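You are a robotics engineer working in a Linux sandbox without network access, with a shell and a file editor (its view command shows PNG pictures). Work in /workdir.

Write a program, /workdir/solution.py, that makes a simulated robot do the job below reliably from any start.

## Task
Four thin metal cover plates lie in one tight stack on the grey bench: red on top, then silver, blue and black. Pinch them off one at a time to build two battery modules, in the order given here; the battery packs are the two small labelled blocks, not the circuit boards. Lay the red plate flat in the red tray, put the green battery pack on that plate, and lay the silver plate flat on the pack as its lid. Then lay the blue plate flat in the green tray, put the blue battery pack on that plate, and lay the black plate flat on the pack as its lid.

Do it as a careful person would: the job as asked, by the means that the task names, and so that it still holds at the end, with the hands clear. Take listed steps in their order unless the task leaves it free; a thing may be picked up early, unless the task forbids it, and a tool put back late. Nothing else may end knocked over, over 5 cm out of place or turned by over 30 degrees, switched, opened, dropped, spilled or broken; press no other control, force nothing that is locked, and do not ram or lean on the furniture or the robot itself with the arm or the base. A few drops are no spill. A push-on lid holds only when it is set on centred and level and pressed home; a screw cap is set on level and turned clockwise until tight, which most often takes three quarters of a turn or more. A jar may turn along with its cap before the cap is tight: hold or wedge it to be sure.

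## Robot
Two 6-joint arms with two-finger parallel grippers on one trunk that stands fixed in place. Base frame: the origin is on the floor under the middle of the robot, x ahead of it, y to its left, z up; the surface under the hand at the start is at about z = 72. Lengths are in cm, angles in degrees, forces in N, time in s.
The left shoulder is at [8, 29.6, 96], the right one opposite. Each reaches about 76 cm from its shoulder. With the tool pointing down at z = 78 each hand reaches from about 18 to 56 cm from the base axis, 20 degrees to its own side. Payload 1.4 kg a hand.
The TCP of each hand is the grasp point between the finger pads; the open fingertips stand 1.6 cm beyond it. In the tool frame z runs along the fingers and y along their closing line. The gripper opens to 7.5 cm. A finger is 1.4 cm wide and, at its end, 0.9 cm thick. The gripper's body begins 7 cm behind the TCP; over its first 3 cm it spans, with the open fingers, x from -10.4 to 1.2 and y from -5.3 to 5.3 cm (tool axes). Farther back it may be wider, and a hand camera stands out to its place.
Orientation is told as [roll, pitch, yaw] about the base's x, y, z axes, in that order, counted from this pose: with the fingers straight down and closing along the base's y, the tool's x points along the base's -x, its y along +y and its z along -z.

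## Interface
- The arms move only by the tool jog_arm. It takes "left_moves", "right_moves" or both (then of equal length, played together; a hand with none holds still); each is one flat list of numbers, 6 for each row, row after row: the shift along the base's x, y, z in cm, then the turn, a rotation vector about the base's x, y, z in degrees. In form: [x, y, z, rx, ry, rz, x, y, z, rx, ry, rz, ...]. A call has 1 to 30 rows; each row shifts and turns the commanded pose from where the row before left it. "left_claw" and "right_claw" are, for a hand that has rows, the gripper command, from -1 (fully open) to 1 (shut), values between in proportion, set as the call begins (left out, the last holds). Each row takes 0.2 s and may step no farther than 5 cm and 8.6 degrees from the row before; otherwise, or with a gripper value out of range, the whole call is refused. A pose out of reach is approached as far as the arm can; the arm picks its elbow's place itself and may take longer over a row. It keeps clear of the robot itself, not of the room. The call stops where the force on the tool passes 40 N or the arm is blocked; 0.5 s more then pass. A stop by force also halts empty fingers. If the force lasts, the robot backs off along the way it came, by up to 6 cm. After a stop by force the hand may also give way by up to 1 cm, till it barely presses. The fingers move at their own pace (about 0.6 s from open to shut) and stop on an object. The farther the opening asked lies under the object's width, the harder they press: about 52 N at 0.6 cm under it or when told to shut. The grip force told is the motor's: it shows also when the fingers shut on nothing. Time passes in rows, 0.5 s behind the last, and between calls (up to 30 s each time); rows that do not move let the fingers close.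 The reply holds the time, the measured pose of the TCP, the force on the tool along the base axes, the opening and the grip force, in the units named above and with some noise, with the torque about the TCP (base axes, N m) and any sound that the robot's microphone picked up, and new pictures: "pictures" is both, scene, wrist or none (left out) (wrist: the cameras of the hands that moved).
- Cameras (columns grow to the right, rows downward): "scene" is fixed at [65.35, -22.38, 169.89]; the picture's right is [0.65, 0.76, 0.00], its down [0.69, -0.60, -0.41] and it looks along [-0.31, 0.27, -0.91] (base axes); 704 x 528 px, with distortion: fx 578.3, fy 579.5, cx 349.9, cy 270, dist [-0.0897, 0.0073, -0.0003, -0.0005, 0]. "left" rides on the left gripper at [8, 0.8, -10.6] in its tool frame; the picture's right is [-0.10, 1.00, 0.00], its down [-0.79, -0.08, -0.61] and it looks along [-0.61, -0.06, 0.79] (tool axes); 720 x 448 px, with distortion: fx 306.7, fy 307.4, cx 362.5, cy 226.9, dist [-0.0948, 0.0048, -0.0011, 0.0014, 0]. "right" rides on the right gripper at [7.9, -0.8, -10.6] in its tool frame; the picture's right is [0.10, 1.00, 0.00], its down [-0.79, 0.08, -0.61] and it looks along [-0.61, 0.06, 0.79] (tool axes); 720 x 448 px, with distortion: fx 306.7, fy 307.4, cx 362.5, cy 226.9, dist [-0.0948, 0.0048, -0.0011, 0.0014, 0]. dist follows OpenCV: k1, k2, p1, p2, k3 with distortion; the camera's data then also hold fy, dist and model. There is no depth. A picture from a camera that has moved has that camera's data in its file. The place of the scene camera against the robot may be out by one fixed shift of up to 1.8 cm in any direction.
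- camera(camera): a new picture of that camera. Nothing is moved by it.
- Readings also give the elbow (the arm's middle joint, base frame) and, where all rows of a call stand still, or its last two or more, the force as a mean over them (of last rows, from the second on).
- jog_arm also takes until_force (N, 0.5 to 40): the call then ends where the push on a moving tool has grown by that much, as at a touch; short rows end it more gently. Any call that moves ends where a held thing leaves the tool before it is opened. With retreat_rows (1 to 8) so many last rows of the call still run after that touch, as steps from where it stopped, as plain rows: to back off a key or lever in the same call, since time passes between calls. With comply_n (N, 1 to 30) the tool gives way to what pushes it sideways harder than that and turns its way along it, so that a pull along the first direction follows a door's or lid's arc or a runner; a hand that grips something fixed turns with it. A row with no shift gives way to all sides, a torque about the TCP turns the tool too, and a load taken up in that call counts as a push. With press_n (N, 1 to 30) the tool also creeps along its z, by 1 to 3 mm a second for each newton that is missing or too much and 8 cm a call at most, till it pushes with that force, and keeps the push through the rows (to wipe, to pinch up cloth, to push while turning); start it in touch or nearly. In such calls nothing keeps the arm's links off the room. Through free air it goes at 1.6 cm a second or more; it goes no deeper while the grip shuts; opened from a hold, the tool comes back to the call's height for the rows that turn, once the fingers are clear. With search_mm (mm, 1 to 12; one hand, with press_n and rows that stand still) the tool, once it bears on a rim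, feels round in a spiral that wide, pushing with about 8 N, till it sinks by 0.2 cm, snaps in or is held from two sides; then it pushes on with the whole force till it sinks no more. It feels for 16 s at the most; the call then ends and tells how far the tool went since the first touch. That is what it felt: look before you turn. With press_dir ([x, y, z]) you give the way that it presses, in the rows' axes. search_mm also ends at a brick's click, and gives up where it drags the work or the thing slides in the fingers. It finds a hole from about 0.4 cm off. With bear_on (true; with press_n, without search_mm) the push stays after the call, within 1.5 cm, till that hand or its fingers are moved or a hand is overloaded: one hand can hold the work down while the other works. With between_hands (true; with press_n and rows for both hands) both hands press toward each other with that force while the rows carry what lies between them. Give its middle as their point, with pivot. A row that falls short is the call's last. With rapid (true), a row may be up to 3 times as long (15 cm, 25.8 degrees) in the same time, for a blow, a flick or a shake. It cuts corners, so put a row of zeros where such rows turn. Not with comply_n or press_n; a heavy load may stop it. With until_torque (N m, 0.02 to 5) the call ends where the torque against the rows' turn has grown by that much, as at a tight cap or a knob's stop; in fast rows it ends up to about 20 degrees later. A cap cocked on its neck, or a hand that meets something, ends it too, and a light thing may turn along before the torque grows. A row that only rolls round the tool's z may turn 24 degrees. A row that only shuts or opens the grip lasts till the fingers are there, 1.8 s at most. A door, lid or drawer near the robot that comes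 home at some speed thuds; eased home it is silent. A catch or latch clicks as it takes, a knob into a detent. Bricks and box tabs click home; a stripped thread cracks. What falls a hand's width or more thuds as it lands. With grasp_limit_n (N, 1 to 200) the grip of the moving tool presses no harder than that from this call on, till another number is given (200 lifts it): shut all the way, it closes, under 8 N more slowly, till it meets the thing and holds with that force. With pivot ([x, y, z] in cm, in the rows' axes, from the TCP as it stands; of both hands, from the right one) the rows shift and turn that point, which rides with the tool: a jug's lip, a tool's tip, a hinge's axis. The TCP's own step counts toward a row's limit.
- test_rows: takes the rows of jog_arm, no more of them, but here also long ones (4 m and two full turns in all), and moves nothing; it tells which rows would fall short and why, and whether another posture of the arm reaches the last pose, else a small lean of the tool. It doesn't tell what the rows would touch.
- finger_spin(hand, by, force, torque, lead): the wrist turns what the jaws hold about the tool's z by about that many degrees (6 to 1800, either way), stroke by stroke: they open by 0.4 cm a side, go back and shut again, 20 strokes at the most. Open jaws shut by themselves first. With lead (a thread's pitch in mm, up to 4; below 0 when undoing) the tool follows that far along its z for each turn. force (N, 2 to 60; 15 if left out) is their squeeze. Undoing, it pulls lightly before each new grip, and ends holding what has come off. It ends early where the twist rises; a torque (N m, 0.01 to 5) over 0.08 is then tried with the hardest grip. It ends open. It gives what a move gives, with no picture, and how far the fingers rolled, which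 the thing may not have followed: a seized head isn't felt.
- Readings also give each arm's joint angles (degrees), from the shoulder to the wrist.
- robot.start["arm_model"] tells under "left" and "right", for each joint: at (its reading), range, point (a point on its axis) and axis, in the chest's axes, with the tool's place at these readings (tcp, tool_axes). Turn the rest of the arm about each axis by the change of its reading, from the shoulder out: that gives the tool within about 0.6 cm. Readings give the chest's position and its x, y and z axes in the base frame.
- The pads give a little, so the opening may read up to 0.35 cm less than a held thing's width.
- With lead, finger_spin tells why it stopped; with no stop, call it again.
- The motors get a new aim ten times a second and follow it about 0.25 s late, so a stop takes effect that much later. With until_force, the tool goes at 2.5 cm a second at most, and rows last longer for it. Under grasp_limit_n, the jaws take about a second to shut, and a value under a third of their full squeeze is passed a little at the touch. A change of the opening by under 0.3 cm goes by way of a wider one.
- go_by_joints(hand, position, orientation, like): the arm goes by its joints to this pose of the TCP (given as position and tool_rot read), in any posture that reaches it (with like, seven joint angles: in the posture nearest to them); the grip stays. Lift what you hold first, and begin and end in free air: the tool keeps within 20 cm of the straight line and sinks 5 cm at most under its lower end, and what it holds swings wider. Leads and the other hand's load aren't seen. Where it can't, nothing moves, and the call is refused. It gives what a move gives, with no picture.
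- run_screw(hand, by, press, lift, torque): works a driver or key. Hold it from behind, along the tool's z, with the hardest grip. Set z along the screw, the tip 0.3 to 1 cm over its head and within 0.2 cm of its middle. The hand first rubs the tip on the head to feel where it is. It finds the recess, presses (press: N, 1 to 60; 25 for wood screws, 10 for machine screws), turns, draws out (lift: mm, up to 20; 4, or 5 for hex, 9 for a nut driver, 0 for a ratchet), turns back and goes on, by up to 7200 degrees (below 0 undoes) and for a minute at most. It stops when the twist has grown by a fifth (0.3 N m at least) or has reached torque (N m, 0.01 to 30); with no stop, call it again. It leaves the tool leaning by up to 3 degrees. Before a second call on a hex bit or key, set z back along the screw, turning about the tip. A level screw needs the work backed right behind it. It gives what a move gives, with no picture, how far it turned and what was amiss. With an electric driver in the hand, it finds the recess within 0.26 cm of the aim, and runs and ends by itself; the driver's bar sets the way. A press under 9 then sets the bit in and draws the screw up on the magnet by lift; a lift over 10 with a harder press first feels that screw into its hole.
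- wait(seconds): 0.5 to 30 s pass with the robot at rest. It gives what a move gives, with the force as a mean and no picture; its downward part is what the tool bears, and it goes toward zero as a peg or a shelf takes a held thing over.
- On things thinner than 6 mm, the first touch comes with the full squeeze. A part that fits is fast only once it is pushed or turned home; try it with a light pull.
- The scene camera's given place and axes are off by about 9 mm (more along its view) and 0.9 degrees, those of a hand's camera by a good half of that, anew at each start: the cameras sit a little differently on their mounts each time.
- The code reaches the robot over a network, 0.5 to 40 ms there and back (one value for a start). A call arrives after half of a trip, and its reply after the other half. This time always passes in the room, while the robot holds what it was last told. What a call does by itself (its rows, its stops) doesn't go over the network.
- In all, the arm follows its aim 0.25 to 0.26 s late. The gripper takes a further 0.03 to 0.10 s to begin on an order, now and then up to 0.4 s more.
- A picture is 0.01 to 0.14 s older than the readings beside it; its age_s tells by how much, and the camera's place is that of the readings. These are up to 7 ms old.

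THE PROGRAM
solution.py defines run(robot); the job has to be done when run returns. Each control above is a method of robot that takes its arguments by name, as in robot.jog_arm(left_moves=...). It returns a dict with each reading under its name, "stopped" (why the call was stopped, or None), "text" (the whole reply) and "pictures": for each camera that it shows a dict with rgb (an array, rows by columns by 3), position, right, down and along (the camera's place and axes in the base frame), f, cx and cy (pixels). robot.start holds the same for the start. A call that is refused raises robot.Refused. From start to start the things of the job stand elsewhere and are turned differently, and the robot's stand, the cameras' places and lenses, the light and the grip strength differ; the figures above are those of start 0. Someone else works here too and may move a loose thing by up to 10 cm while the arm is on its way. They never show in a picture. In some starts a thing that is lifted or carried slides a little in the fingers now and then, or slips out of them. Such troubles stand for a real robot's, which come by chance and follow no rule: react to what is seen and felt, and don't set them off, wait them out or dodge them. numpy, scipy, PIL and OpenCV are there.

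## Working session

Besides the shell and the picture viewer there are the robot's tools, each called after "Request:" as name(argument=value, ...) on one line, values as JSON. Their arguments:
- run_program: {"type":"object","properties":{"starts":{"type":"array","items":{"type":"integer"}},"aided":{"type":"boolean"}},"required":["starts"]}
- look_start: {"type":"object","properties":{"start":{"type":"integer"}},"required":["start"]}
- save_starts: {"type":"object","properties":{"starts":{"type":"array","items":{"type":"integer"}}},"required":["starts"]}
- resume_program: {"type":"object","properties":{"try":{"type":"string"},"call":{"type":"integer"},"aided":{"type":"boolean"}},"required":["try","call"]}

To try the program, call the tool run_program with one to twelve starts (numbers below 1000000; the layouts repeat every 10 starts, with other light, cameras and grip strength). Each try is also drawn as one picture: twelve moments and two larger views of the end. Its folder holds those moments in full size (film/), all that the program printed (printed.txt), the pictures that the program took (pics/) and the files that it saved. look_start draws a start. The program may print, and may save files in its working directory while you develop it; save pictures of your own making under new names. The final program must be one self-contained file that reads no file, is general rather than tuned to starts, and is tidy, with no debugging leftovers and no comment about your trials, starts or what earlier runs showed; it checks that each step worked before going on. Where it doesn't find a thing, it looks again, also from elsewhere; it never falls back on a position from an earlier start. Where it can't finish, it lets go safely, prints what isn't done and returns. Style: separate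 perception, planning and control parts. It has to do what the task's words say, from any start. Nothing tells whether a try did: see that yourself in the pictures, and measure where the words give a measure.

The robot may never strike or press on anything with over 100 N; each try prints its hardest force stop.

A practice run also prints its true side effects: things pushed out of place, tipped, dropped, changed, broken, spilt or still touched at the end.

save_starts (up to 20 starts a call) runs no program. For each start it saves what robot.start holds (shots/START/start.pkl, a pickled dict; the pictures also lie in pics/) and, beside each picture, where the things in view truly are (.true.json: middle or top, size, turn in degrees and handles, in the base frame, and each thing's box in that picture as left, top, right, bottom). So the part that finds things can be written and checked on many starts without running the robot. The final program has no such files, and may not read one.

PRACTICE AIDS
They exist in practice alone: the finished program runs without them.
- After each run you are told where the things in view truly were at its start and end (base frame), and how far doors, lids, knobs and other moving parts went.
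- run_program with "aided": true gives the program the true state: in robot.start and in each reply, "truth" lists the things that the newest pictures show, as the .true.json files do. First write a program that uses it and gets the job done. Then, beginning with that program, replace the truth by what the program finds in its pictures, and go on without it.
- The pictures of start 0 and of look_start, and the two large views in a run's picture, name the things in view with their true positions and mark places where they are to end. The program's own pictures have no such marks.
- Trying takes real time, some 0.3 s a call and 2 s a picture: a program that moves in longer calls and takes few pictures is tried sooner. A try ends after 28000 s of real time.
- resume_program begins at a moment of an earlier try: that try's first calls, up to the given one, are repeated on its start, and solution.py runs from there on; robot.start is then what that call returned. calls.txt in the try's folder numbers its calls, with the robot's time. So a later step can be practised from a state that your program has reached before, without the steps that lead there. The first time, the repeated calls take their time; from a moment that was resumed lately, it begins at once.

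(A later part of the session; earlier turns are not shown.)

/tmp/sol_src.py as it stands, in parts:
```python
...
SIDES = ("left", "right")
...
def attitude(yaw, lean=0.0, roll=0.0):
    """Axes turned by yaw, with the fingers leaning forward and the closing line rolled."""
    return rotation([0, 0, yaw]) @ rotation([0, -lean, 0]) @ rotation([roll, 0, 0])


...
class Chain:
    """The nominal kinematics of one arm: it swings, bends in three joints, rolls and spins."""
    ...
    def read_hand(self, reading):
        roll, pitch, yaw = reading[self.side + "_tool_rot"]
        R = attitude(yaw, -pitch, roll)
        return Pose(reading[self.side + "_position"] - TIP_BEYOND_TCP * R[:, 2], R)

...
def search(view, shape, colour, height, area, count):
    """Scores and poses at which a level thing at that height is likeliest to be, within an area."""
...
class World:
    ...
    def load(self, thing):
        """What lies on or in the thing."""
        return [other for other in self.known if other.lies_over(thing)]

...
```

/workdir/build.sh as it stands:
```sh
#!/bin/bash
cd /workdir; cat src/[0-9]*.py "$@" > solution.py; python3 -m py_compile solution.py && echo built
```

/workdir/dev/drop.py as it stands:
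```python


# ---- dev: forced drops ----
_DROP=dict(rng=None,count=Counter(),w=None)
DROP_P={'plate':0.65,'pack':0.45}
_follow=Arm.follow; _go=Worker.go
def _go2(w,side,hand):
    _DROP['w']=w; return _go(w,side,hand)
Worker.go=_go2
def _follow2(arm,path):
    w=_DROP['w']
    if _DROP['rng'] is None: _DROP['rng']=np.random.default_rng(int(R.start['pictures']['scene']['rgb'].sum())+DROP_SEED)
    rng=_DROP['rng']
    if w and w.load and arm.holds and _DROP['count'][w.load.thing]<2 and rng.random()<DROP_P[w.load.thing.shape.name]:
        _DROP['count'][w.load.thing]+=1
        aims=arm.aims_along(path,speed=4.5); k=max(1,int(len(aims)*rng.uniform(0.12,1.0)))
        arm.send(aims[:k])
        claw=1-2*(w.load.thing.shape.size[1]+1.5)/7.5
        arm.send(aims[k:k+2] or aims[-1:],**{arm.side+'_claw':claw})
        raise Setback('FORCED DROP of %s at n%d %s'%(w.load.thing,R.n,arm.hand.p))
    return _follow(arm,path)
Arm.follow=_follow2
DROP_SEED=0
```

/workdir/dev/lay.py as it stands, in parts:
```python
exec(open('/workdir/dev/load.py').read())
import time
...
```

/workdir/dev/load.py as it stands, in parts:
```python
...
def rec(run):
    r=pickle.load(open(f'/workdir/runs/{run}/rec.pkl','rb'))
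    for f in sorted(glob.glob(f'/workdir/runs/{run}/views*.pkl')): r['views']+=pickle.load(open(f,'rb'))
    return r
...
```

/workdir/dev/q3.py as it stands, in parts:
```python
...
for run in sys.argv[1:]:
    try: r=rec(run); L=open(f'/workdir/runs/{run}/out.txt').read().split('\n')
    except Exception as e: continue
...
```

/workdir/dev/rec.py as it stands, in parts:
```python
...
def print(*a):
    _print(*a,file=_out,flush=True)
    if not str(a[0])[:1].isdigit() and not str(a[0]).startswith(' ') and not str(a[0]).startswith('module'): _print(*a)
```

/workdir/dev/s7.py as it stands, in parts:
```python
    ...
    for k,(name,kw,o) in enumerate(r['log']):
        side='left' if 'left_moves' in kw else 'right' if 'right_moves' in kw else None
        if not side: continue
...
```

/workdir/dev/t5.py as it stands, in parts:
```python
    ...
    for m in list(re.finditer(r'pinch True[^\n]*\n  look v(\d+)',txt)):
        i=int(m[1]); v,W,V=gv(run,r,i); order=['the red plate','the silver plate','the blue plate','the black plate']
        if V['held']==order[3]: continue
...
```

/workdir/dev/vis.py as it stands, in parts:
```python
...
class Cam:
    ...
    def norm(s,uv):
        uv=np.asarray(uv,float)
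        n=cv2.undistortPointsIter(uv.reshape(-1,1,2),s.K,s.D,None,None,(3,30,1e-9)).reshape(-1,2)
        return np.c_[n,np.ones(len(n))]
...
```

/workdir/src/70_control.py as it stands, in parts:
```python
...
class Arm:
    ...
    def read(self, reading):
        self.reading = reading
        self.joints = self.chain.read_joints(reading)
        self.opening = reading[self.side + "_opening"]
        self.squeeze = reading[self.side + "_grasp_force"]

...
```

Request:
run_program(starts=[260,261,263,264,265,266,267,268,269,272], aided=true)

```text
start 260: the program ran to its end; ended at 658 s after 363 calls; force stops 0; side effects: none; picture: runs/046_start260/film.png
truly, at the start (base frame, cm): aluminium plate middle [44.0, -27.0, 72.7], turned -90.0 degrees; red rework tray middle [46.4, 4.5, 73.2], turned 173.0 degrees; battery pack middle [43.0, 22.5, 73.1], turned -158.0 degrees; aluminium plate middle [44.0, -27.0, 72.5], turned -90.0 degrees; aluminium plate middle [44.0, -27.0, 72.3], turned -90.0 degrees; green pass tray middle [42.0, -13.0, 73.2], turned 0.0 degrees; battery pack middle [56.1, 25.4, 73.1], turned -132.0 degrees; aluminium plate middle [44.0, -27.0, 72.1], turned -90.0 degrees; circuit board middle [58.0, -27.0, 72.9], turned -86.0 degrees; hex key middle [65.5, -31.0, 72.2], turned -85.0 degrees; test button middle [59.2, -44.0, 77.2], slid to -0.0 (shut 0.0, open 0.4); flash button middle [59.2, -49.0, 77.2], slid to -0.0 (shut 0.0, open 0.4); inspect button middle [65.0, 37.0, 78.7], slid to -0.0 (shut 0.0, open 0.4)
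truly, at the end (base frame, cm): aluminium plate middle [44.8, 4.8, 72.5], turned -67.0 degrees; red rework tray middle [46.3, 4.5, 73.2], turned 173.0 degrees; battery pack middle [44.8, 4.6, 73.7], turned -157.0 degrees; aluminium plate middle [44.6, 5.1, 74.9], turned -67.0 degrees; aluminium plate middle [42.1, -12.5, 72.5], turned -90.0 degrees; green pass tray middle [42.3, -13.0, 73.2], turned 0.0 degrees; battery pack middle [41.8, -12.6, 73.7], turned -180.0 degrees; aluminium plate middle [41.2, -12.1, 74.9], turned -90.0 degrees; flash button middle [59.2, -49.0, 77.2], slid to -0.0 (shut 0.0, open 0.4); test button middle [59.2, -44.0, 77.2], slid to -0.0 (shut 0.0, open 0.4); engrave button middle [65.0, 45.0, 78.7], slid to -0.0 (shut 0.0, open 0.4); main switch middle [65.0, 55.0, 79.1], turned to 0.0 degrees (shut 0.0, open 90.0); inspect button middle [65.0, 37.0, 78.7], slid to -0.0 (shut 0.0, open 0.4); circuit board middle [58.0, -27.0, 72.9], turned -86.0 degrees; tester lid clamp middle [67.1, -61.8, 81.7], turned to 90.0 degrees (shut 0.0, open 90.0); hex key middle [65.5, -31.0, 72.2], turned -85.0 degrees
truly, parts that move: test button slides from 0 (shut) to 4 (open) mm: -0 at the start, -0 to -0 on the way, -0 at the end; flash button slides from 0 (shut) to 4 (open) mm: -0 at the start, -0 to -0 on the way, -0 at the end; inspect button slides from 0 (shut) to 4 (open) mm: -0 at the start, -0 to -0 on the way, -0 at the end; engrave button slides from 0 (shut) to 4 (open) mm: -0 at the start, -0 to -0 on the way, -0 at the end; main switch turns from 0 (shut) to 90 (open) degrees: 0 at the start, 0 to 0 on the way, 0 at the end; tester lid clamp turns from 0 (shut) to 90 (open) degrees: 90 at the start, 90 to 90 on the way, 90 at the end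; kitchen scale tare button slides from 0 (shut) to 2 (open) mm: -0 at the start, -0 to -0 on the way, -0 at the end; reset button slides from 0 (shut) to 4 (open) mm: -0 at the start, -0 to -0 on the way, -0 at the end
the fingers did not close well on the silver plate
the right hand does not settle
end n363 t658 cpu 73

start 261: the program ran to its end; ended at 552 s after 289 calls; force stops 0; side effects: none; picture: runs/046_start261/film.png
truly, at the start (base frame, cm): aluminium plate middle [44.0, -27.0, 72.7], turned -90.0 degrees; red rework tray middle [33.6, 4.8, 73.2], turned -2.0 degrees; battery pack middle [47.9, 22.4, 73.1], turned 20.0 degrees; aluminium plate middle [44.0, -27.0, 72.5], turned -90.0 degrees; aluminium plate middle [44.0, -27.0, 72.3], turned -90.0 degrees; green pass tray middle [42.0, -13.0, 73.2], turned 0.0 degrees; battery pack middle [53.3, 5.0, 73.1], turned 2.0 degrees; aluminium plate middle [44.0, -27.0, 72.1], turned -90.0 degrees; flash button middle [59.2, -49.0, 77.2], slid to -0.0 (shut 0.0, open 0.4); test button middle [59.2, -44.0, 77.2], slid to -0.0 (shut 0.0, open 0.4); inspect button middle [65.0, 37.0, 78.7], slid to -0.0 (shut 0.0, open 0.4); circuit board middle [58.0, -27.0, 72.9], turned -86.0 degrees
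truly, at the end (base frame, cm): aluminium plate middle [33.4, 4.5, 72.5], turned -3.0 degrees; red rework tray middle [33.6, 4.8, 73.2], turned -2.0 degrees; aluminium plate middle [33.3, 4.4, 74.9], turned -2.0 degrees; aluminium plate middle [40.3, -13.0, 72.5], turned -90.0 degrees; green pass tray middle [42.6, -13.1, 73.2], turned 0.0 degrees; battery pack middle [40.2, -13.3, 73.7], turned 0.0 degrees; aluminium plate middle [40.1, -13.4, 74.9], turned -90.0 degrees; engrave button middle [65.0, 45.0, 78.7], slid to -0.0 (shut 0.0, open 0.4); main switch middle [65.0, 55.0, 79.1], turned to 0.0 degrees (shut 0.0, open 90.0); inspect button middle [65.0, 37.0, 78.7], slid to -0.0 (shut 0.0, open 0.4); circuit board middle [58.0, -27.0, 72.9], turned -86.0 degrees; hex key middle [65.5, -31.0, 72.2], turned -85.0 degrees; tester lid middle [72.8, -52.0, 80.0], turned to -0.0 degrees (shut 0.0, open 100.0)
truly, parts that move: flash button slides from 0 (shut) to 4 (open) mm: -0 at the start, -0 to -0 on the way, -0 at the end; test button slides from 0 (shut) to 4 (open) mm: -0 at the start, -0 to -0 on the way, -0 at the end; inspect button slides from 0 (shut) to 4 (open) mm: -0 at the start, -0 to -0 on the way, -0 at the end; engrave button slides from 0 (shut) to 4 (open) mm: -0 at the start, -0 to -0 on the way, -0 at the end; main switch turns from 0 (shut) to 90 (open) degrees: 0 at the start, 0 to 0 on the way, 0 at the end; tester lid clamp turns from 0 (shut) to 90 (open) degrees: 90 at the start, 90 to 90 on the way, 90 at the end; tester lid turns from 0 (shut) to 100 (open) degrees: -0 at the start, -0 to -0 on the way, -0 at the end; kitchen scale tare button slides from 0 (shut) to 2 (open) mm: -0 at the start, -0 to -0 on the way, -0 at the end
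the fingers did not close well on the red plate
the green pack has been moved
end n289 t552 cpu 88

start 263: the program ran to its end; ended at 541 s after 284 calls; force stops 0; side effects: none; picture: runs/046_start263/film.png
truly, at the start (base frame, cm): aluminium plate middle [44.0, -22.0, 72.7], turned -90.0 degrees; red rework tray middle [32.7, 10.6, 73.2], turned 174.0 degrees; battery pack middle [29.0, 31.6, 73.1], turned 121.0 degrees; aluminium plate middle [44.0, -22.0, 72.5], turned -90.0 degrees; aluminium plate middle [44.0, -22.0, 72.3], turned -90.0 degrees; green pass tray middle [41.4, -6.1, 73.2], turned -178.0 degrees; battery pack middle [57.9, 16.7, 73.1], turned -116.0 degrees; aluminium plate middle [44.0, -22.0, 72.1], turned -90.0 degrees; inspect button middle [65.0, 42.0, 78.7], slid to -0.0 (shut 0.0, open 0.4)
truly, at the end (base frame, cm): aluminium plate middle [30.7, 10.9, 72.5], turned -6.0 degrees; red rework tray middle [32.7, 10.6, 73.2], turned 174.0 degrees; aluminium plate middle [30.7, 11.1, 74.9], turned -7.0 degrees; aluminium plate middle [41.2, -5.7, 72.5], turned -89.0 degrees; green pass tray middle [41.3, -6.1, 73.2], turned -178.0 degrees; battery pack middle [40.9, -6.0, 73.7], turned -179.0 degrees; aluminium plate middle [40.8, -5.7, 74.9], turned -89.0 degrees; flash button middle [59.2, -44.0, 77.2], slid to -0.0 (shut 0.0, open 0.4); test button middle [59.2, -39.0, 77.2], slid to -0.0 (shut 0.0, open 0.4); inspect button middle [65.0, 42.0, 78.7], slid to -0.0 (shut 0.0, open 0.4); tester lid clamp middle [67.1, -56.8, 81.7], turned to 90.0 degrees (shut 0.0, open 90.0); circuit board middle [58.0, -22.0, 72.9], turned -86.0 degrees; tester lid middle [72.8, -47.0, 80.0], turned to -0.0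 degrees (shut 0.0, open 100.0); reset button middle [73.0, 39.5, 78.7], slid to -0.0 (shut 0.0, open 0.4); hex key middle [65.5, -26.0, 72.2], turned -85.0 degrees
truly, parts that move: inspect button slides from 0 (shut) to 4 (open) mm: -0 at the start, -0 to -0 on the way, -0 at the end; main switch turns from 0 (shut) to 90 (open) degrees: 0 at the start, 0 to 0 on the way, 0 at the end; flash button slides from 0 (shut) to 4 (open) mm: -0 at the start, -0 to -0 on the way, -0 at the end; test button slides from 0 (shut) to 4 (open) mm: -0 at the start, -0 to -0 on the way, -0 at the end; tester lid clamp turns from 0 (shut) to 90 (open) degrees: 90 at the start, 90 to 90 on the way, 90 at the end; tester lid turns from 0 (shut) to 100 (open) degrees: -0 at the start, -0 to -0 on the way, -0 at the end; reset button slides from 0 (shut) to 4 (open) mm: -0 at the start, -0 to -0 on the way, -0 at the end; engrave button slides from 0 (shut) to 4 (open) mm: -0 at the start, -0 to -0 on the way, -0 at the end
the right arm stopped: stopped in row 12 (right hand): the held thing left the tool; the commanded pose is now the measured one
the left arm stopped: stopped in row 11 (left hand): the held thing left the tool; the commanded pose is now the measured one
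end n284 t541 cpu 89

start 264: the program ran to its end; ended at 457 s after 242 calls; force stops 0; side effects: none; picture: runs/046_start264/film.png
truly, at the start (base frame, cm): aluminium plate middle [44.0, -27.0, 72.7], turned -90.0 degrees; red rework tray middle [36.7, 6.7, 73.2], turned 98.0 degrees; battery pack middle [45.4, 34.8, 73.1], turned -132.0 degrees; aluminium plate middle [44.0, -27.0, 72.5], turned -90.0 degrees; aluminium plate middle [44.0, -27.0, 72.3], turned -90.0 degrees; green pass tray middle [42.0, -13.0, 73.2], turned 0.0 degrees; battery pack middle [52.5, 16.1, 73.1], turned 24.0 degrees; aluminium plate middle [44.0, -27.0, 72.1], turned -90.0 degrees
truly, at the end (base frame, cm): aluminium plate middle [36.5, 6.8, 72.5], turned -82.0 degrees; red rework tray middle [36.4, 6.6, 73.2], turned 98.0 degrees; aluminium plate middle [36.5, 6.9, 74.9], turned -83.0 degrees; aluminium plate middle [42.0, -12.7, 72.5], turned -90.0 degrees; green pass tray middle [42.4, -13.1, 73.2], turned 0.0 degrees; battery pack middle [42.2, -13.0, 73.7], turned 0.0 degrees; aluminium plate middle [42.1, -12.8, 74.9], turned -90.0 degrees; flash button middle [59.2, -49.0, 77.2], slid to -0.0 (shut 0.0, open 0.4); engrave button middle [65.0, 45.0, 78.7], slid to -0.0 (shut 0.0, open 0.4); main switch middle [65.0, 55.0, 79.1], turned to 0.0 degrees (shut 0.0, open 90.0); circuit board middle [58.0, -27.0, 72.9], turned -86.0 degrees; inspect button middle [65.0, 37.0, 78.7], slid to -0.0 (shut 0.0, open 0.4); tester lid clamp middle [67.1, -61.8, 81.7], turned to 90.0 degrees (shut 0.0, open 90.0); hex key middle [65.5, -31.0, 72.2], turned -85.0 degrees; tester lid middle [72.8, -52.0, 80.0], turned to -0.0 degrees (shut 0.0, open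 100.0)
truly, parts that move: engrave button slides from 0 (shut) to 4 (open) mm: -0 at the start, -0 to -0 on the way, -0 at the end; main switch turns from 0 (shut) to 90 (open) degrees: 0 at the start, 0 to 0 on the way, 0 at the end; inspect button slides from 0 (shut) to 4 (open) mm: -0 at the start, -0 to -0 on the way, -0 at the end; flash button slides from 0 (shut) to 4 (open) mm: -0 at the start, -0 to -0 on the way, -0 at the end; test button slides from 0 (shut) to 4 (open) mm: -0 at the start, -0 to -0 on the way, -0 at the end; tester lid clamp turns from 0 (shut) to 90 (open) degrees: 90 at the start, 90 to 90 on the way, 90 at the end; tester lid turns from 0 (shut) to 100 (open) degrees: -0 at the start, -0 to -0 on the way, -0 at the end; kitchen scale tare button slides from 0 (shut) to 2 (open) mm: -0 at the start, -0 to -0 on the way, -0 at the end
end n242 t457 cpu 69

start 265: the program ran to its end; ended at 471 s after 262 calls; force stops 0; side effects: none; picture: runs/046_start265/film.png
truly, at the start (base frame, cm): aluminium plate middle [44.0, -27.0, 72.7], turned -90.0 degrees; red rework tray middle [36.2, 2.9, 73.2], turned 1.0 degrees; battery pack middle [33.4, 20.8, 73.1], turned 143.0 degrees; aluminium plate middle [44.0, -27.0, 72.5], turned -90.0 degrees; aluminium plate middle [44.0, -27.0, 72.3], turned -90.0 degrees; green pass tray middle [42.0, -13.0, 73.2], turned 0.0 degrees; battery pack middle [50.4, 22.6, 73.1], turned -68.0 degrees; aluminium plate middle [44.0, -27.0, 72.1], turned -90.0 degrees; test button middle [59.2, -44.0, 77.2], slid to -0.0 (shut 0.0, open 0.4); flash button middle [59.2, -49.0, 77.2], slid to -0.0 (shut 0.0, open 0.4); inspect button middle [65.0, 37.0, 78.7], slid to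 -0.0 (shut 0.0, open 0.4); circuit board middle [58.0, -27.0, 72.9], turned -86.0 degrees; engrave button middle [65.0, 45.0, 78.7], slid to -0.0 (shut 0.0, open 0.4); reset button middle [73.0, 34.5, 78.7], slid to -0.0 (shut 0.0, open 0.4)
truly, at the end (base frame, cm): aluminium plate middle [36.4, 2.9, 72.5], turned 0.0 degrees; red rework tray middle [36.2, 3.1, 73.2], turned 1.0 degrees; battery pack middle [36.3, 2.8, 73.7], turned 90.0 degrees; aluminium plate middle [36.4, 2.9, 74.9], turned -1.0 degrees; aluminium plate middle [40.1, -12.9, 72.5], turned -90.0 degrees; green pass tray middle [42.2, -13.0, 73.2], turned 0.0 degrees; battery pack middle [39.8, -13.0, 73.7], turned 180.0 degrees; aluminium plate middle [39.7, -12.9, 74.9], turned -91.0 degrees; test button middle [59.2, -44.0, 77.2], slid to -0.0 (shut 0.0, open 0.4); engrave button middle [65.0, 45.0, 78.7], slid to -0.0 (shut 0.0, open 0.4); main switch middle [65.0, 55.0, 79.1], turned to 0.0 degrees (shut 0.0, open 90.0); inspect button middle [65.0, 37.0, 78.7], slid to -0.0 (shut 0.0, open 0.4); circuit board middle [58.0, -27.0, 72.9], turned -86.0 degrees; tester lid clamp middle [67.1, -61.8, 81.7], turned to 90.0 degrees (shut 0.0, open 90.0); hex key middle [65.5, -31.0, 72.2], turned -85.0 degrees; tester lid middle [72.8, -52.0, 80.0], turned to -0.0 degrees (shut 0.0, open 100.0)
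truly, parts that move: test button slides from 0 (shut) to 4 (open) mm: -0 at the start, -0 to -0 on the way, -0 at the end; flash button slides from 0 (shut) to 4 (open) mm: -0 at the start, -0 to -0 on the way, -0 at the end; inspect button slides from 0 (shut) to 4 (open) mm: -0 at the start, -0 to -0 on the way, -0 at the end; engrave button slides from 0 (shut) to 4 (open) mm: -0 at the start, -0 to -0 on the way, -0 at the end; reset button slides from 0 (shut) to 4 (open) mm: -0 at the start, -0 to -0 on the way, -0 at the end; main switch turns from 0 (shut) to 90 (open) degrees: 0 at the start, 0 to 0 on the way, 0 at the end; tester lid clamp turns from 0 (shut) to 90 (open) degrees: 90 at the start, 90 to 90 on the way, 90 at the end; tester lid turns from 0 (shut) to 100 (open) degrees: -0 at the start, -0 to -0 on the way, -0 at the end
end n262 t471 cpu 52

start 266: the program ran to its end; ended at 455 s after 238 calls; force stops 0; side effects: none; picture: runs/046_start266/film.png
truly, at the start (base frame, cm): aluminium plate middle [44.0, -27.0, 72.7], turned -90.0 degrees; red rework tray middle [43.3, 8.1, 73.2], turned 19.0 degrees; battery pack middle [33.9, 29.2, 73.1], turned 43.0 degrees; aluminium plate middle [44.0, -27.0, 72.5], turned -90.0 degrees; aluminium plate middle [44.0, -27.0, 72.3], turned -90.0 degrees; green pass tray middle [47.2, -12.3, 73.2], turned -4.0 degrees; battery pack middle [60.3, 13.8, 73.1], turned -31.0 degrees; aluminium plate middle [44.0, -27.0, 72.1], turned -90.0 degrees; test button middle [59.2, -44.0, 77.2], slid to -0.0 (shut 0.0, open 0.4); flash button middle [59.2, -49.0, 77.2], slid to -0.0 (shut 0.0, open 0.4); inspect button middle [65.0, 37.0, 78.7], slid to -0.0 (shut 0.0, open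 0.4); circuit board middle [58.0, -27.0, 72.9], turned -86.0 degrees; reset button middle [73.0, 34.5, 78.7], slid to -0.0 (shut 0.0, open 0.4); engrave button middle [65.0, 45.0, 78.7], slid to -0.0 (shut 0.0, open 0.4)
truly, at the end (base frame, cm): aluminium plate middle [41.5, 7.3, 72.5], turned -55.0 degrees; red rework tray middle [43.3, 8.1, 73.2], turned 19.0 degrees; aluminium plate middle [41.4, 7.0, 74.9], turned -56.0 degrees; aluminium plate middle [45.4, -12.1, 72.5], turned -4.0 degrees; green pass tray middle [47.2, -12.1, 73.2], turned -4.0 degrees; battery pack middle [45.5, -12.2, 73.7], turned -94.0 degrees; aluminium plate middle [45.5, -12.2, 74.9], turned -3.0 degrees; flash button middle [59.2, -49.0, 77.2], slid to -0.0 (shut 0.0, open 0.4); test button middle [59.2, -44.0, 77.2], slid to -0.0 (shut 0.0, open 0.4); engrave button middle [65.0, 45.0, 78.7], slid to -0.0 (shut 0.0, open 0.4); main switch middle [65.0, 55.0, 79.1], turned to 0.0 degrees (shut 0.0, open 90.0); inspect button middle [65.0, 37.0, 78.7], slid to -0.0 (shut 0.0, open 0.4); circuit board middle [58.0, -27.0, 72.9], turned -86.0 degrees; tester lid clamp middle [67.1, -61.8, 81.7], turned to 90.0 degrees (shut 0.0, open 90.0); hex key middle [65.5, -31.0, 72.2], turned -85.0 degrees; tester lid middle [72.8, -52.0, 80.0], turned to -0.0 degrees (shut 0.0, open 100.0)
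truly, parts that move: test button slides from 0 (shut) to 4 (open) mm: -0 at the start, -0 to -0 on the way, -0 at the end; flash button slides from 0 (shut) to 4 (open) mm: -0 at the start, -0 to -0 on the way, -0 at the end; inspect button slides from 0 (shut) to 4 (open) mm: -0 at the start, -0 to -0 on the way, -0 at the end; reset button slides from 0 (shut) to 4 (open) mm: -0 at the start, -0 to -0 on the way, -0 at the end; engrave button slides from 0 (shut) to 4 (open) mm: -0 at the start, -0 to -0 on the way, -0 at the end; main switch turns from 0 (shut) to 90 (open) degrees: 0 at the start, 0 to 0 on the way, 0 at the end; tester lid clamp turns from 0 (shut) to 90 (open) degrees: 90 at the start, 90 to 90 on the way, 90 at the end; kitchen scale tare button slides from 0 (shut) to 2 (open) mm: -0 at the start, -0 to -0 on the way, -0 at the end
the right arm stopped: stopped in row 9 (right hand): the held thing left the tool; the commanded pose is now the measured one
end n238 t454 cpu 55

start 267: the program ran to its end; ended at 483 s after 253 calls; force stops 0; side effects: none; picture: runs/046_start267/film.png
truly, at the start (base frame, cm): aluminium plate middle [44.0, -22.0, 72.7], turned -90.0 degrees; red rework tray middle [42.0, 7.0, 73.2], turned 0.0 degrees; battery pack middle [34.2, 20.5, 73.1], turned 45.0 degrees; aluminium plate middle [44.0, -22.0, 72.5], turned -90.0 degrees; aluminium plate middle [44.0, -22.0, 72.3], turned -90.0 degrees; green pass tray middle [42.0, -8.0, 73.2], turned 0.0 degrees; battery pack middle [50.3, 25.2, 73.1], turned -169.0 degrees; aluminium plate middle [44.0, -22.0, 72.1], turned -90.0 degrees; flash button middle [59.2, -44.0, 77.2], slid to -0.0 (shut 0.0, open 0.4); test button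 middle [59.2, -39.0, 77.2], slid to -0.0 (shut 0.0, open 0.4); inspect button middle [65.0, 42.0, 78.7], slid to -0.0 (shut 0.0, open 0.4)
truly, at the end (base frame, cm): aluminium plate middle [41.8, 7.2, 72.5], turned -30.0 degrees; red rework tray middle [42.1, 7.1, 73.2], turned 0.0 degrees; battery pack middle [41.9, 7.3, 73.7], turned 60.0 degrees; aluminium plate middle [41.7, 7.6, 74.9], turned -30.0 degrees; aluminium plate middle [40.2, -7.6, 72.5], turned -90.0 degrees; green pass tray middle [42.2, -8.0, 73.2], turned 0.0 degrees; battery pack middle [40.0, -7.9, 73.7], turned -179.0 degrees; aluminium plate middle [39.9, -7.6, 74.9], turned -88.0 degrees; flash button middle [59.2, -44.0, 77.2], slid to -0.0 (shut 0.0, open 0.4); test button middle [59.2, -39.0, 77.2], slid to -0.0 (shut 0.0, open 0.4); engrave button middle [65.0, 50.0, 78.7], slid to -0.0 (shut 0.0, open 0.4); inspect button middle [65.0, 42.0, 78.7], slid to -0.0 (shut 0.0, open 0.4); main switch middle [65.0, 60.0, 79.1], turned to 0.0 degrees (shut 0.0, open 90.0); tester lid clamp middle [67.1, -56.8, 81.7], turned to 90.0 degrees (shut 0.0, open 90.0); circuit board middle [58.0, -22.0, 72.9], turned -86.0 degrees
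truly, parts that move: flash button slides from 0 (shut) to 4 (open) mm: -0 at the start, -0 to -0 on the way, -0 at the end; test button slides from 0 (shut) to 4 (open) mm: -0 at the start, -0 to -0 on the way, -0 at the end; inspect button slides from 0 (shut) to 4 (open) mm: -0 at the start, -0 to -0 on the way, -0 at the end; engrave button slides from 0 (shut) to 4 (open) mm: -0 at the start, -0 to -0 on the way, -0 at the end; main switch turns from 0 (shut) to 90 (open) degrees: 0 at the start, 0 to 0 on the way, 0 at the end; tester lid clamp turns from 0 (shut) to 90 (open) degrees: 90 at the start, 90 to 90 on the way, 90 at the end; tester lid turns from 0 (shut) to 100 (open) degrees: -0 at the start, -0 to -0 on the way, -0 at the end; kitchen scale tare button slides from 0 (shut) to 2 (open) mm: -0 at the start, -0 to -0 on the way, -0 at the end
end n253 t483 cpu 61

start 268: the program ran to its end; ended at 476 s after 247 calls; force stops 0; side effects: none; picture: runs/046_start268/film.png
truly, at the start (base frame, cm): aluminium plate middle [44.0, -22.0, 72.7], turned -90.0 degrees; red rework tray middle [36.1, 9.8, 73.2], turned -171.0 degrees; battery pack middle [31.6, 26.1, 73.1], turned 63.0 degrees; aluminium plate middle [44.0, -22.0, 72.5], turned -90.0 degrees; aluminium plate middle [44.0, -22.0, 72.3], turned -90.0 degrees; green pass tray middle [46.3, -7.8, 73.2], turned 174.0 degrees; battery pack middle [53.2, 30.1, 73.1], turned -35.0 degrees; aluminium plate middle [44.0, -22.0, 72.1], turned -90.0 degrees; circuit board middle [58.0, -22.0, 72.9], turned -86.0 degrees; hex key middle [65.5, -26.0, 72.2], turned -85.0 degrees; test button middle [59.2, -39.0, 77.2], slid to -0.0 (shut 0.0, open 0.4)
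truly, at the end (base frame, cm): aluminium plate middle [35.6, 10.0, 72.5], turned -36.0 degrees; red rework tray middle [36.0, 9.6, 73.2], turned -171.0 degrees; aluminium plate middle [35.8, 10.0, 74.9], turned -36.0 degrees; aluminium plate middle [46.6, -8.1, 72.5], turned -6.0 degrees; green pass tray middle [46.3, -8.0, 73.2], turned 174.0 degrees; battery pack middle [46.2, -8.0, 73.7], turned -96.0 degrees; aluminium plate middle [46.1, -8.0, 74.9], turned -5.0 degrees; flash button middle [59.2, -44.0, 77.2], slid to -0.0 (shut 0.0, open 0.4); test button middle [59.2, -39.0, 77.2], slid to -0.0 (shut 0.0, open 0.4); engrave button middle [65.0, 50.0, 78.7], slid to -0.0 (shut 0.0, open 0.4); inspect button middle [65.0, 42.0, 78.7], slid to -0.0 (shut 0.0, open 0.4); main switch middle [65.0, 60.0, 79.1], turned to 0.0 degrees (shut 0.0, open 90.0); tester lid clamp middle [67.1, -56.8, 81.7], turned to 90.0 degrees (shut 0.0, open 90.0); circuit board middle [58.0, -22.0, 72.9], turned -86.0 degrees
truly, parts that move: test button slides from 0 (shut) to 4 (open) mm: -0 at the start, -0 to -0 on the way, -0 at the end; engrave button slides from 0 (shut) to 4 (open) mm: -0 at the start, -0 to -0 on the way, -0 at the end; inspect button slides from 0 (shut) to 4 (open) mm: -0 at the start, -0 to -0 on the way, -0 at the end; main switch turns from 0 (shut) to 90 (open) degrees: 0 at the start, 0 to 0 on the way, 0 at the end; flash button slides from 0 (shut) to 4 (open) mm: -0 at the start, -0 to -0 on the way, -0 at the end; tester lid clamp turns from 0 (shut) to 90 (open) degrees: 90 at the start, 90 to 90 on the way, 90 at the end; tester lid turns from 0 (shut) to 100 (open) degrees: -0 at the start, -0 to -0 on the way, -0 at the end; kitchen scale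 tare button slides from 0 (shut) to 2 (open) mm: -0 at the start, -0 to -0 on the way, -0 at the end
end n247 t476 cpu 70

start 269: the program ran to its end; ended at 602 s after 302 calls; force stops 0; side effects: none; picture: runs/046_start269/film.png
truly, at the start (base frame, cm): aluminium plate middle [44.0, -27.0, 72.7], turned -90.0 degrees; red rework tray middle [35.9, 5.1, 73.2], turned -179.0 degrees; battery pack middle [39.3, 19.9, 73.1], turned 152.0 degrees; aluminium plate middle [44.0, -27.0, 72.5], turned -90.0 degrees; aluminium plate middle [44.0, -27.0, 72.3], turned -90.0 degrees; green pass tray middle [36.6, -12.0, 73.2], turned 15.0 degrees; battery pack middle [62.1, 17.0, 73.1], turned 180.0 degrees; aluminium plate middle [44.0, -27.0, 72.1], turned -90.0 degrees; test button middle [59.2, -44.0, 77.2], slid to -0.0 (shut 0.0, open 0.4); flash button middle [59.2, -49.0, 77.2], slid to -0.0 (shut 0.0, open 0.4)
truly, at the end (base frame, cm): aluminium plate middle [36.1, 5.0, 72.5], turned 1.0 degrees; red rework tray middle [35.9, 4.8, 73.2], turned -179.0 degrees; aluminium plate middle [36.0, 5.4, 74.9], turned 2.0 degrees; aluminium plate middle [34.7, -12.6, 72.5], turned -136.0 degrees; green pass tray middle [36.7, -12.1, 73.2], turned 15.0 degrees; battery pack middle [34.9, -12.6, 73.7], turned 135.0 degrees; aluminium plate middle [34.6, -12.5, 74.9], turned -135.0 degrees; flash button middle [59.2, -49.0, 77.2], slid to -0.0 (shut 0.0, open 0.4); test button middle [59.2, -44.0, 77.2], slid to -0.0 (shut 0.0, open 0.4); engrave button middle [65.0, 45.0, 78.7], slid to -0.0 (shut 0.0, open 0.4); inspect button middle [65.0, 37.0, 78.7], slid to -0.0 (shut 0.0, open 0.4); circuit board middle [58.0, -27.0, 72.9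], turned -86.0 degrees; tester lid clamp middle [67.1, -61.8, 81.7], turned to 90.0 degrees (shut 0.0, open 90.0); hex key middle [65.5, -31.0, 72.2], turned -85.0 degrees; tester lid middle [72.8, -52.0, 80.0], turned to -0.0 degrees (shut 0.0, open 100.0)
truly, parts that move: test button slides from 0 (shut) to 4 (open) mm: -0 at the start, -0 to -0 on the way, -0 at the end; flash button slides from 0 (shut) to 4 (open) mm: -0 at the start, -0 to -0 on the way, -0 at the end; engrave button slides from 0 (shut) to 4 (open) mm: -0 at the start, -0 to -0 on the way, -0 at the end; main switch turns from 0 (shut) to 90 (open) degrees: 0 at the start, 0 to 0 on the way, 0 at the end; inspect button slides from 0 (shut) to 4 (open) mm: -0 at the start, -0 to -0 on the way, -0 at the end; tester lid clamp turns from 0 (shut) to 90 (open) degrees: 90 at the start, 90 to 90 on the way, 90 at the end; tester lid turns from 0 (shut) to 100 (open) degrees: -0 at the start, -0 to -0 on the way, -0 at the end; kitchen scale tare button slides from 0 (shut) to 2 (open) mm: -0 at the start, -0 to -0 on the way, -0 at the end
DRAG the blue pack n176 [61.76 17.67 72.  ] tilt 0 to [56.76 17.67 72.  ]
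the left arm stopped: stopped in row 11 (left hand): the held thing left the tool; the commanded pose is now the measured one
the left arm stopped: stopped in row 12 (left hand): the held thing left the tool; the commanded pose is now the measured one
end n302 t602 cpu 99

start 272: the program ran to its end; ended at 498 s after 271 calls; force stops 0; side effects: none; picture: runs/046_start272/film.png
truly, at the start (base frame, cm): aluminium plate middle [49.0, -27.0, 72.7], turned -90.0 degrees; red rework tray middle [42.8, 13.1, 73.2], turned 45.0 degrees; battery pack middle [42.9, 29.4, 73.1], turned 86.0 degrees; aluminium plate middle [49.0, -27.0, 72.5], turned -90.0 degrees; aluminium plate middle [49.0, -27.0, 72.3], turned -90.0 degrees; green pass tray middle [47.0, -13.0, 73.2], turned 0.0 degrees; battery pack middle [65.0, 20.9, 73.1], turned -110.0 degrees; aluminium plate middle [49.0, -27.0, 72.1], turned -90.0 degrees; flash button middle [64.2, -49.0, 77.2], slid to -0.0 (shut 0.0, open 0.4); test button middle [64.2, -44.0, 77.2], slid to -0.0 (shut 0.0, open 0.4); inspect button middle [70.0, 37.0, 78.7], slid to -0.0 (shut 0.0, open 0.4); tester lid clamp middle [72.1, -61.8, 81.7], turned to 90.0 degrees (shut 0.0, open 90.0); circuit board middle [63.0, -27.0, 72.9], turned -86.0 degrees; engrave button middle [70.0, 45.0, 78.7], slid to -0.0 (shut 0.0, open 0.4); hex key middle [70.5, -31.0, 72.2], turned -85.0 degrees; tester lid middle [77.8, -52.0, 80.0], turned to -0.0 degrees (shut 0.0, open 100.0)
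truly, at the end (base frame, cm): aluminium plate middle [39.8, 9.9, 72.5], turned -60.0 degrees; red rework tray middle [42.8, 13.1, 73.2], turned 45.0 degrees; aluminium plate middle [39.7, 9.8, 74.9], turned -61.0 degrees; aluminium plate middle [45.0, -12.7, 72.5], turned -90.0 degrees; green pass tray middle [47.2, -13.0, 73.2], turned 0.0 degrees; battery pack middle [44.7, -12.9, 73.7], turned 180.0 degrees; aluminium plate middle [44.5, -12.6, 74.9], turned -90.0 degrees; flash button middle [64.2, -49.0, 77.2], slid to -0.0 (shut 0.0, open 0.4); test button middle [64.2, -44.0, 77.2], slid to -0.0 (shut 0.0, open 0.4); engrave button middle [70.0, 45.0, 78.7], slid to -0.0 (shut 0.0, open 0.4); main switch middle [70.0, 55.0, 79.1], turned to 0.0 degrees (shut 0.0, open 90.0); inspect button middle [70.0, 37.0, 78.7], slid to -0.0 (shut 0.0, open 0.4); circuit board middle [63.0, -27.0, 72.9], turned -86.0 degrees
truly, parts that move: flash button slides from 0 (shut) to 4 (open) mm: -0 at the start, -0 to -0 on the way, -0 at the end; test button slides from 0 (shut) to 4 (open) mm: -0 at the start, -0 to -0 on the way, -0 at the end; inspect button slides from 0 (shut) to 4 (open) mm: -0 at the start, -0 to -0 on the way, -0 at the end; tester lid clamp turns from 0 (shut) to 90 (open) degrees: 90 at the start, 90 to 90 on the way, 90 at the end; engrave button slides from 0 (shut) to 4 (open) mm: -0 at the start, -0 to -0 on the way, -0 at the end; tester lid turns from 0 (shut) to 100 (open) degrees: -0 at the start, -0 to -0 on the way, -0 at the end; main switch turns from 0 (shut) to 90 (open) degrees: 0 at the start, 0 to 0 on the way, 0 at the end; reset button slides from 0 (shut) to 4 (open) mm: -0 at the start, -0 to -0 on the way, -0 at the end
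end n271 t498 cpu 57
```

```bash
cd /workdir; cat > dev/s8.py <<'EOF'
exec(open('/workdir/dev/load.py').read())
import re
# true and believed offsets of the last placements
rows=[]
for run in sys.argv[1:]:
    run=os.path.basename(run)
    try: r=pickle.load(open(f'/workdir/runs/{run}/rec.pkl','rb'))
    except Exception: continue
    txt=open(f'/workdir/runs/{run}/out.txt').read().splitlines(); last={}
    num=lambda s:np.array(re.findall(r'-?\d+\.?\d*',s[s.index('['):s.index(']')]),float)
    for i,l in enumerate(txt):
        if l.startswith('  let go'): lg=l
        if l.startswith('  RESULT'): last[l[9:l.index('[')].strip()]=(num(l),num(lg),int(re.search(r'n(\d+)',lg)[1]))
    for name,(res,lg,n) in last.items():
        if name not in ('the silver plate','the black plate','the green pack','the blue pack'): continue
        kw=r['log'][n][1]; side='left' if 'left_moves' in kw else 'right'; h=Chain(r['start'],side).read_hand(r['log'][n-1][2])
        def near(ks,key,z):
            for k in ks:
                c=[t for t in r['log'][k][2].get('truth') or [] if key in t['name'] and 'yaw' in t and abs(t['centre'][2]-z)<.25 and np.linalg.norm(np.array(t['centre'][:2])-h.p[:2])<5]
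                if c: return np.array(c[0]['centre'])
        lid='plate' in name
        top=near(range(n+3,min(n+6,len(r['log']))),'plate' if lid else 'pack',74.9 if lid else 73.7)
        held=near([n-1],'plate' if lid else 'pack',74.9 if lid else 73.7)
        bot=near(list(range(n+5,max(n-140,0),-1)) if n+5<len(r['log']) else range(n,n-140,-1),'pack' if lid else 'plate',73.7 if lid else 72.5)
        if top is None or bot is None or held is None: continue
        A=attitude(h.yaw); s=np.sign(np.cos(np.radians(res[5])))
        rows.append((lid,side,run,((top-bot)@A)[:2],((held-bot)@A)[:2],lg[:2],np.linalg.norm(res[:2])))
for lid in (True,False):
  for side in SIDES:
    R=[x for x in rows if x[0]==lid and x[1]==side]
    if not R: continue
    T,H,L=(np.array([x[k] for x in R]) for k in (3,4,5))
    print('lid' if lid else 'pack',side,len(R),'true',T.mean(0),T.std(0),'held',H.mean(0),H.std(0),'hand',L.mean(0),L.std(0),'true-hand',(T-L).mean(0),(T-L).std(0),'dist',np.percentile(np.linalg.norm(T,axis=1),[50,90,100]))
for x in sorted(rows,key=lambda x:-np.linalg.norm(x[3]))[:8]: print(x[0],x[1],x[2],x[3],x[4],x[5],'%.2f'%x[6])
EOF
python dev/s8.py runs/04[0-6]_start*
```

```text
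lid left 2 true [-0.05 -0.09] [0.09 0.11] held [-0.05 -0.09] [0.09 0.11] hand [-0.03 -0.08] [0.   0.07] true-hand [-0.02 -0.  ] [0.09 0.04] dist [0.17 0.19 0.2 ]
lid right 82 true [0.11 0.09] [0.2  0.16] held [0.11 0.08] [0.2  0.16] hand [0.01 0.02] [0.12 0.12] true-hand [0.1  0.07] [0.18 0.09] dist [0.22 0.42 0.78]
pack left 80 true [ 0.06 -0.05] [0.2  0.18] held [ 0.06 -0.05] [0.19 0.18] hand [-0.04 -0.01] [0.14 0.11] true-hand [ 0.1  -0.05] [0.17 0.11] dist [0.22 0.41 0.61]
pack right 4 true [0.17 0.13] [0.11 0.15] held [0.17 0.13] [0.11 0.15] hand [0.08 0.02] [0.05 0.06] true-hand [0.08 0.1 ] [0.1 0.1] dist [0.27 0.35 0.36]
True right 046_start260 [0.49 0.61] [0.49 0.61] [0.22 0.38] 0.64
False left 044_start251 [ 0.61 -0.05] [ 0.51 -0.06] [ 0.18 -0.04] 0.24
False left 044_start257 [0.5 0.2] [0.5 0.2] [0.41 0.15] 0.40
True right 046_start260 [-0.54 -0.  ] [-0.54 -0.  ] [-0.24  0.01] 0.43
True right 041_start234 [0.51 0.07] [0.51 0.07] [ 0.22 -0.03] 0.25
True right 040_start224 [0.42 0.27] [0.42 0.27] [0.03 0.11] 0.21
True right 040_start227 [ 0.48 -0.15] [ 0.48 -0.15] [ 0.04 -0.1 ] 0.14
True right 040_start229 [-0.13  0.43] [-0.13  0.43] [-0.29  0.22] 0.43
```

```bash
cd /workdir; rm -rf bak/src_j; cp -r src bak/src_j; ./build.sh dev/rec.py dev/hook.py dev/drop.py
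```

```text
built
```

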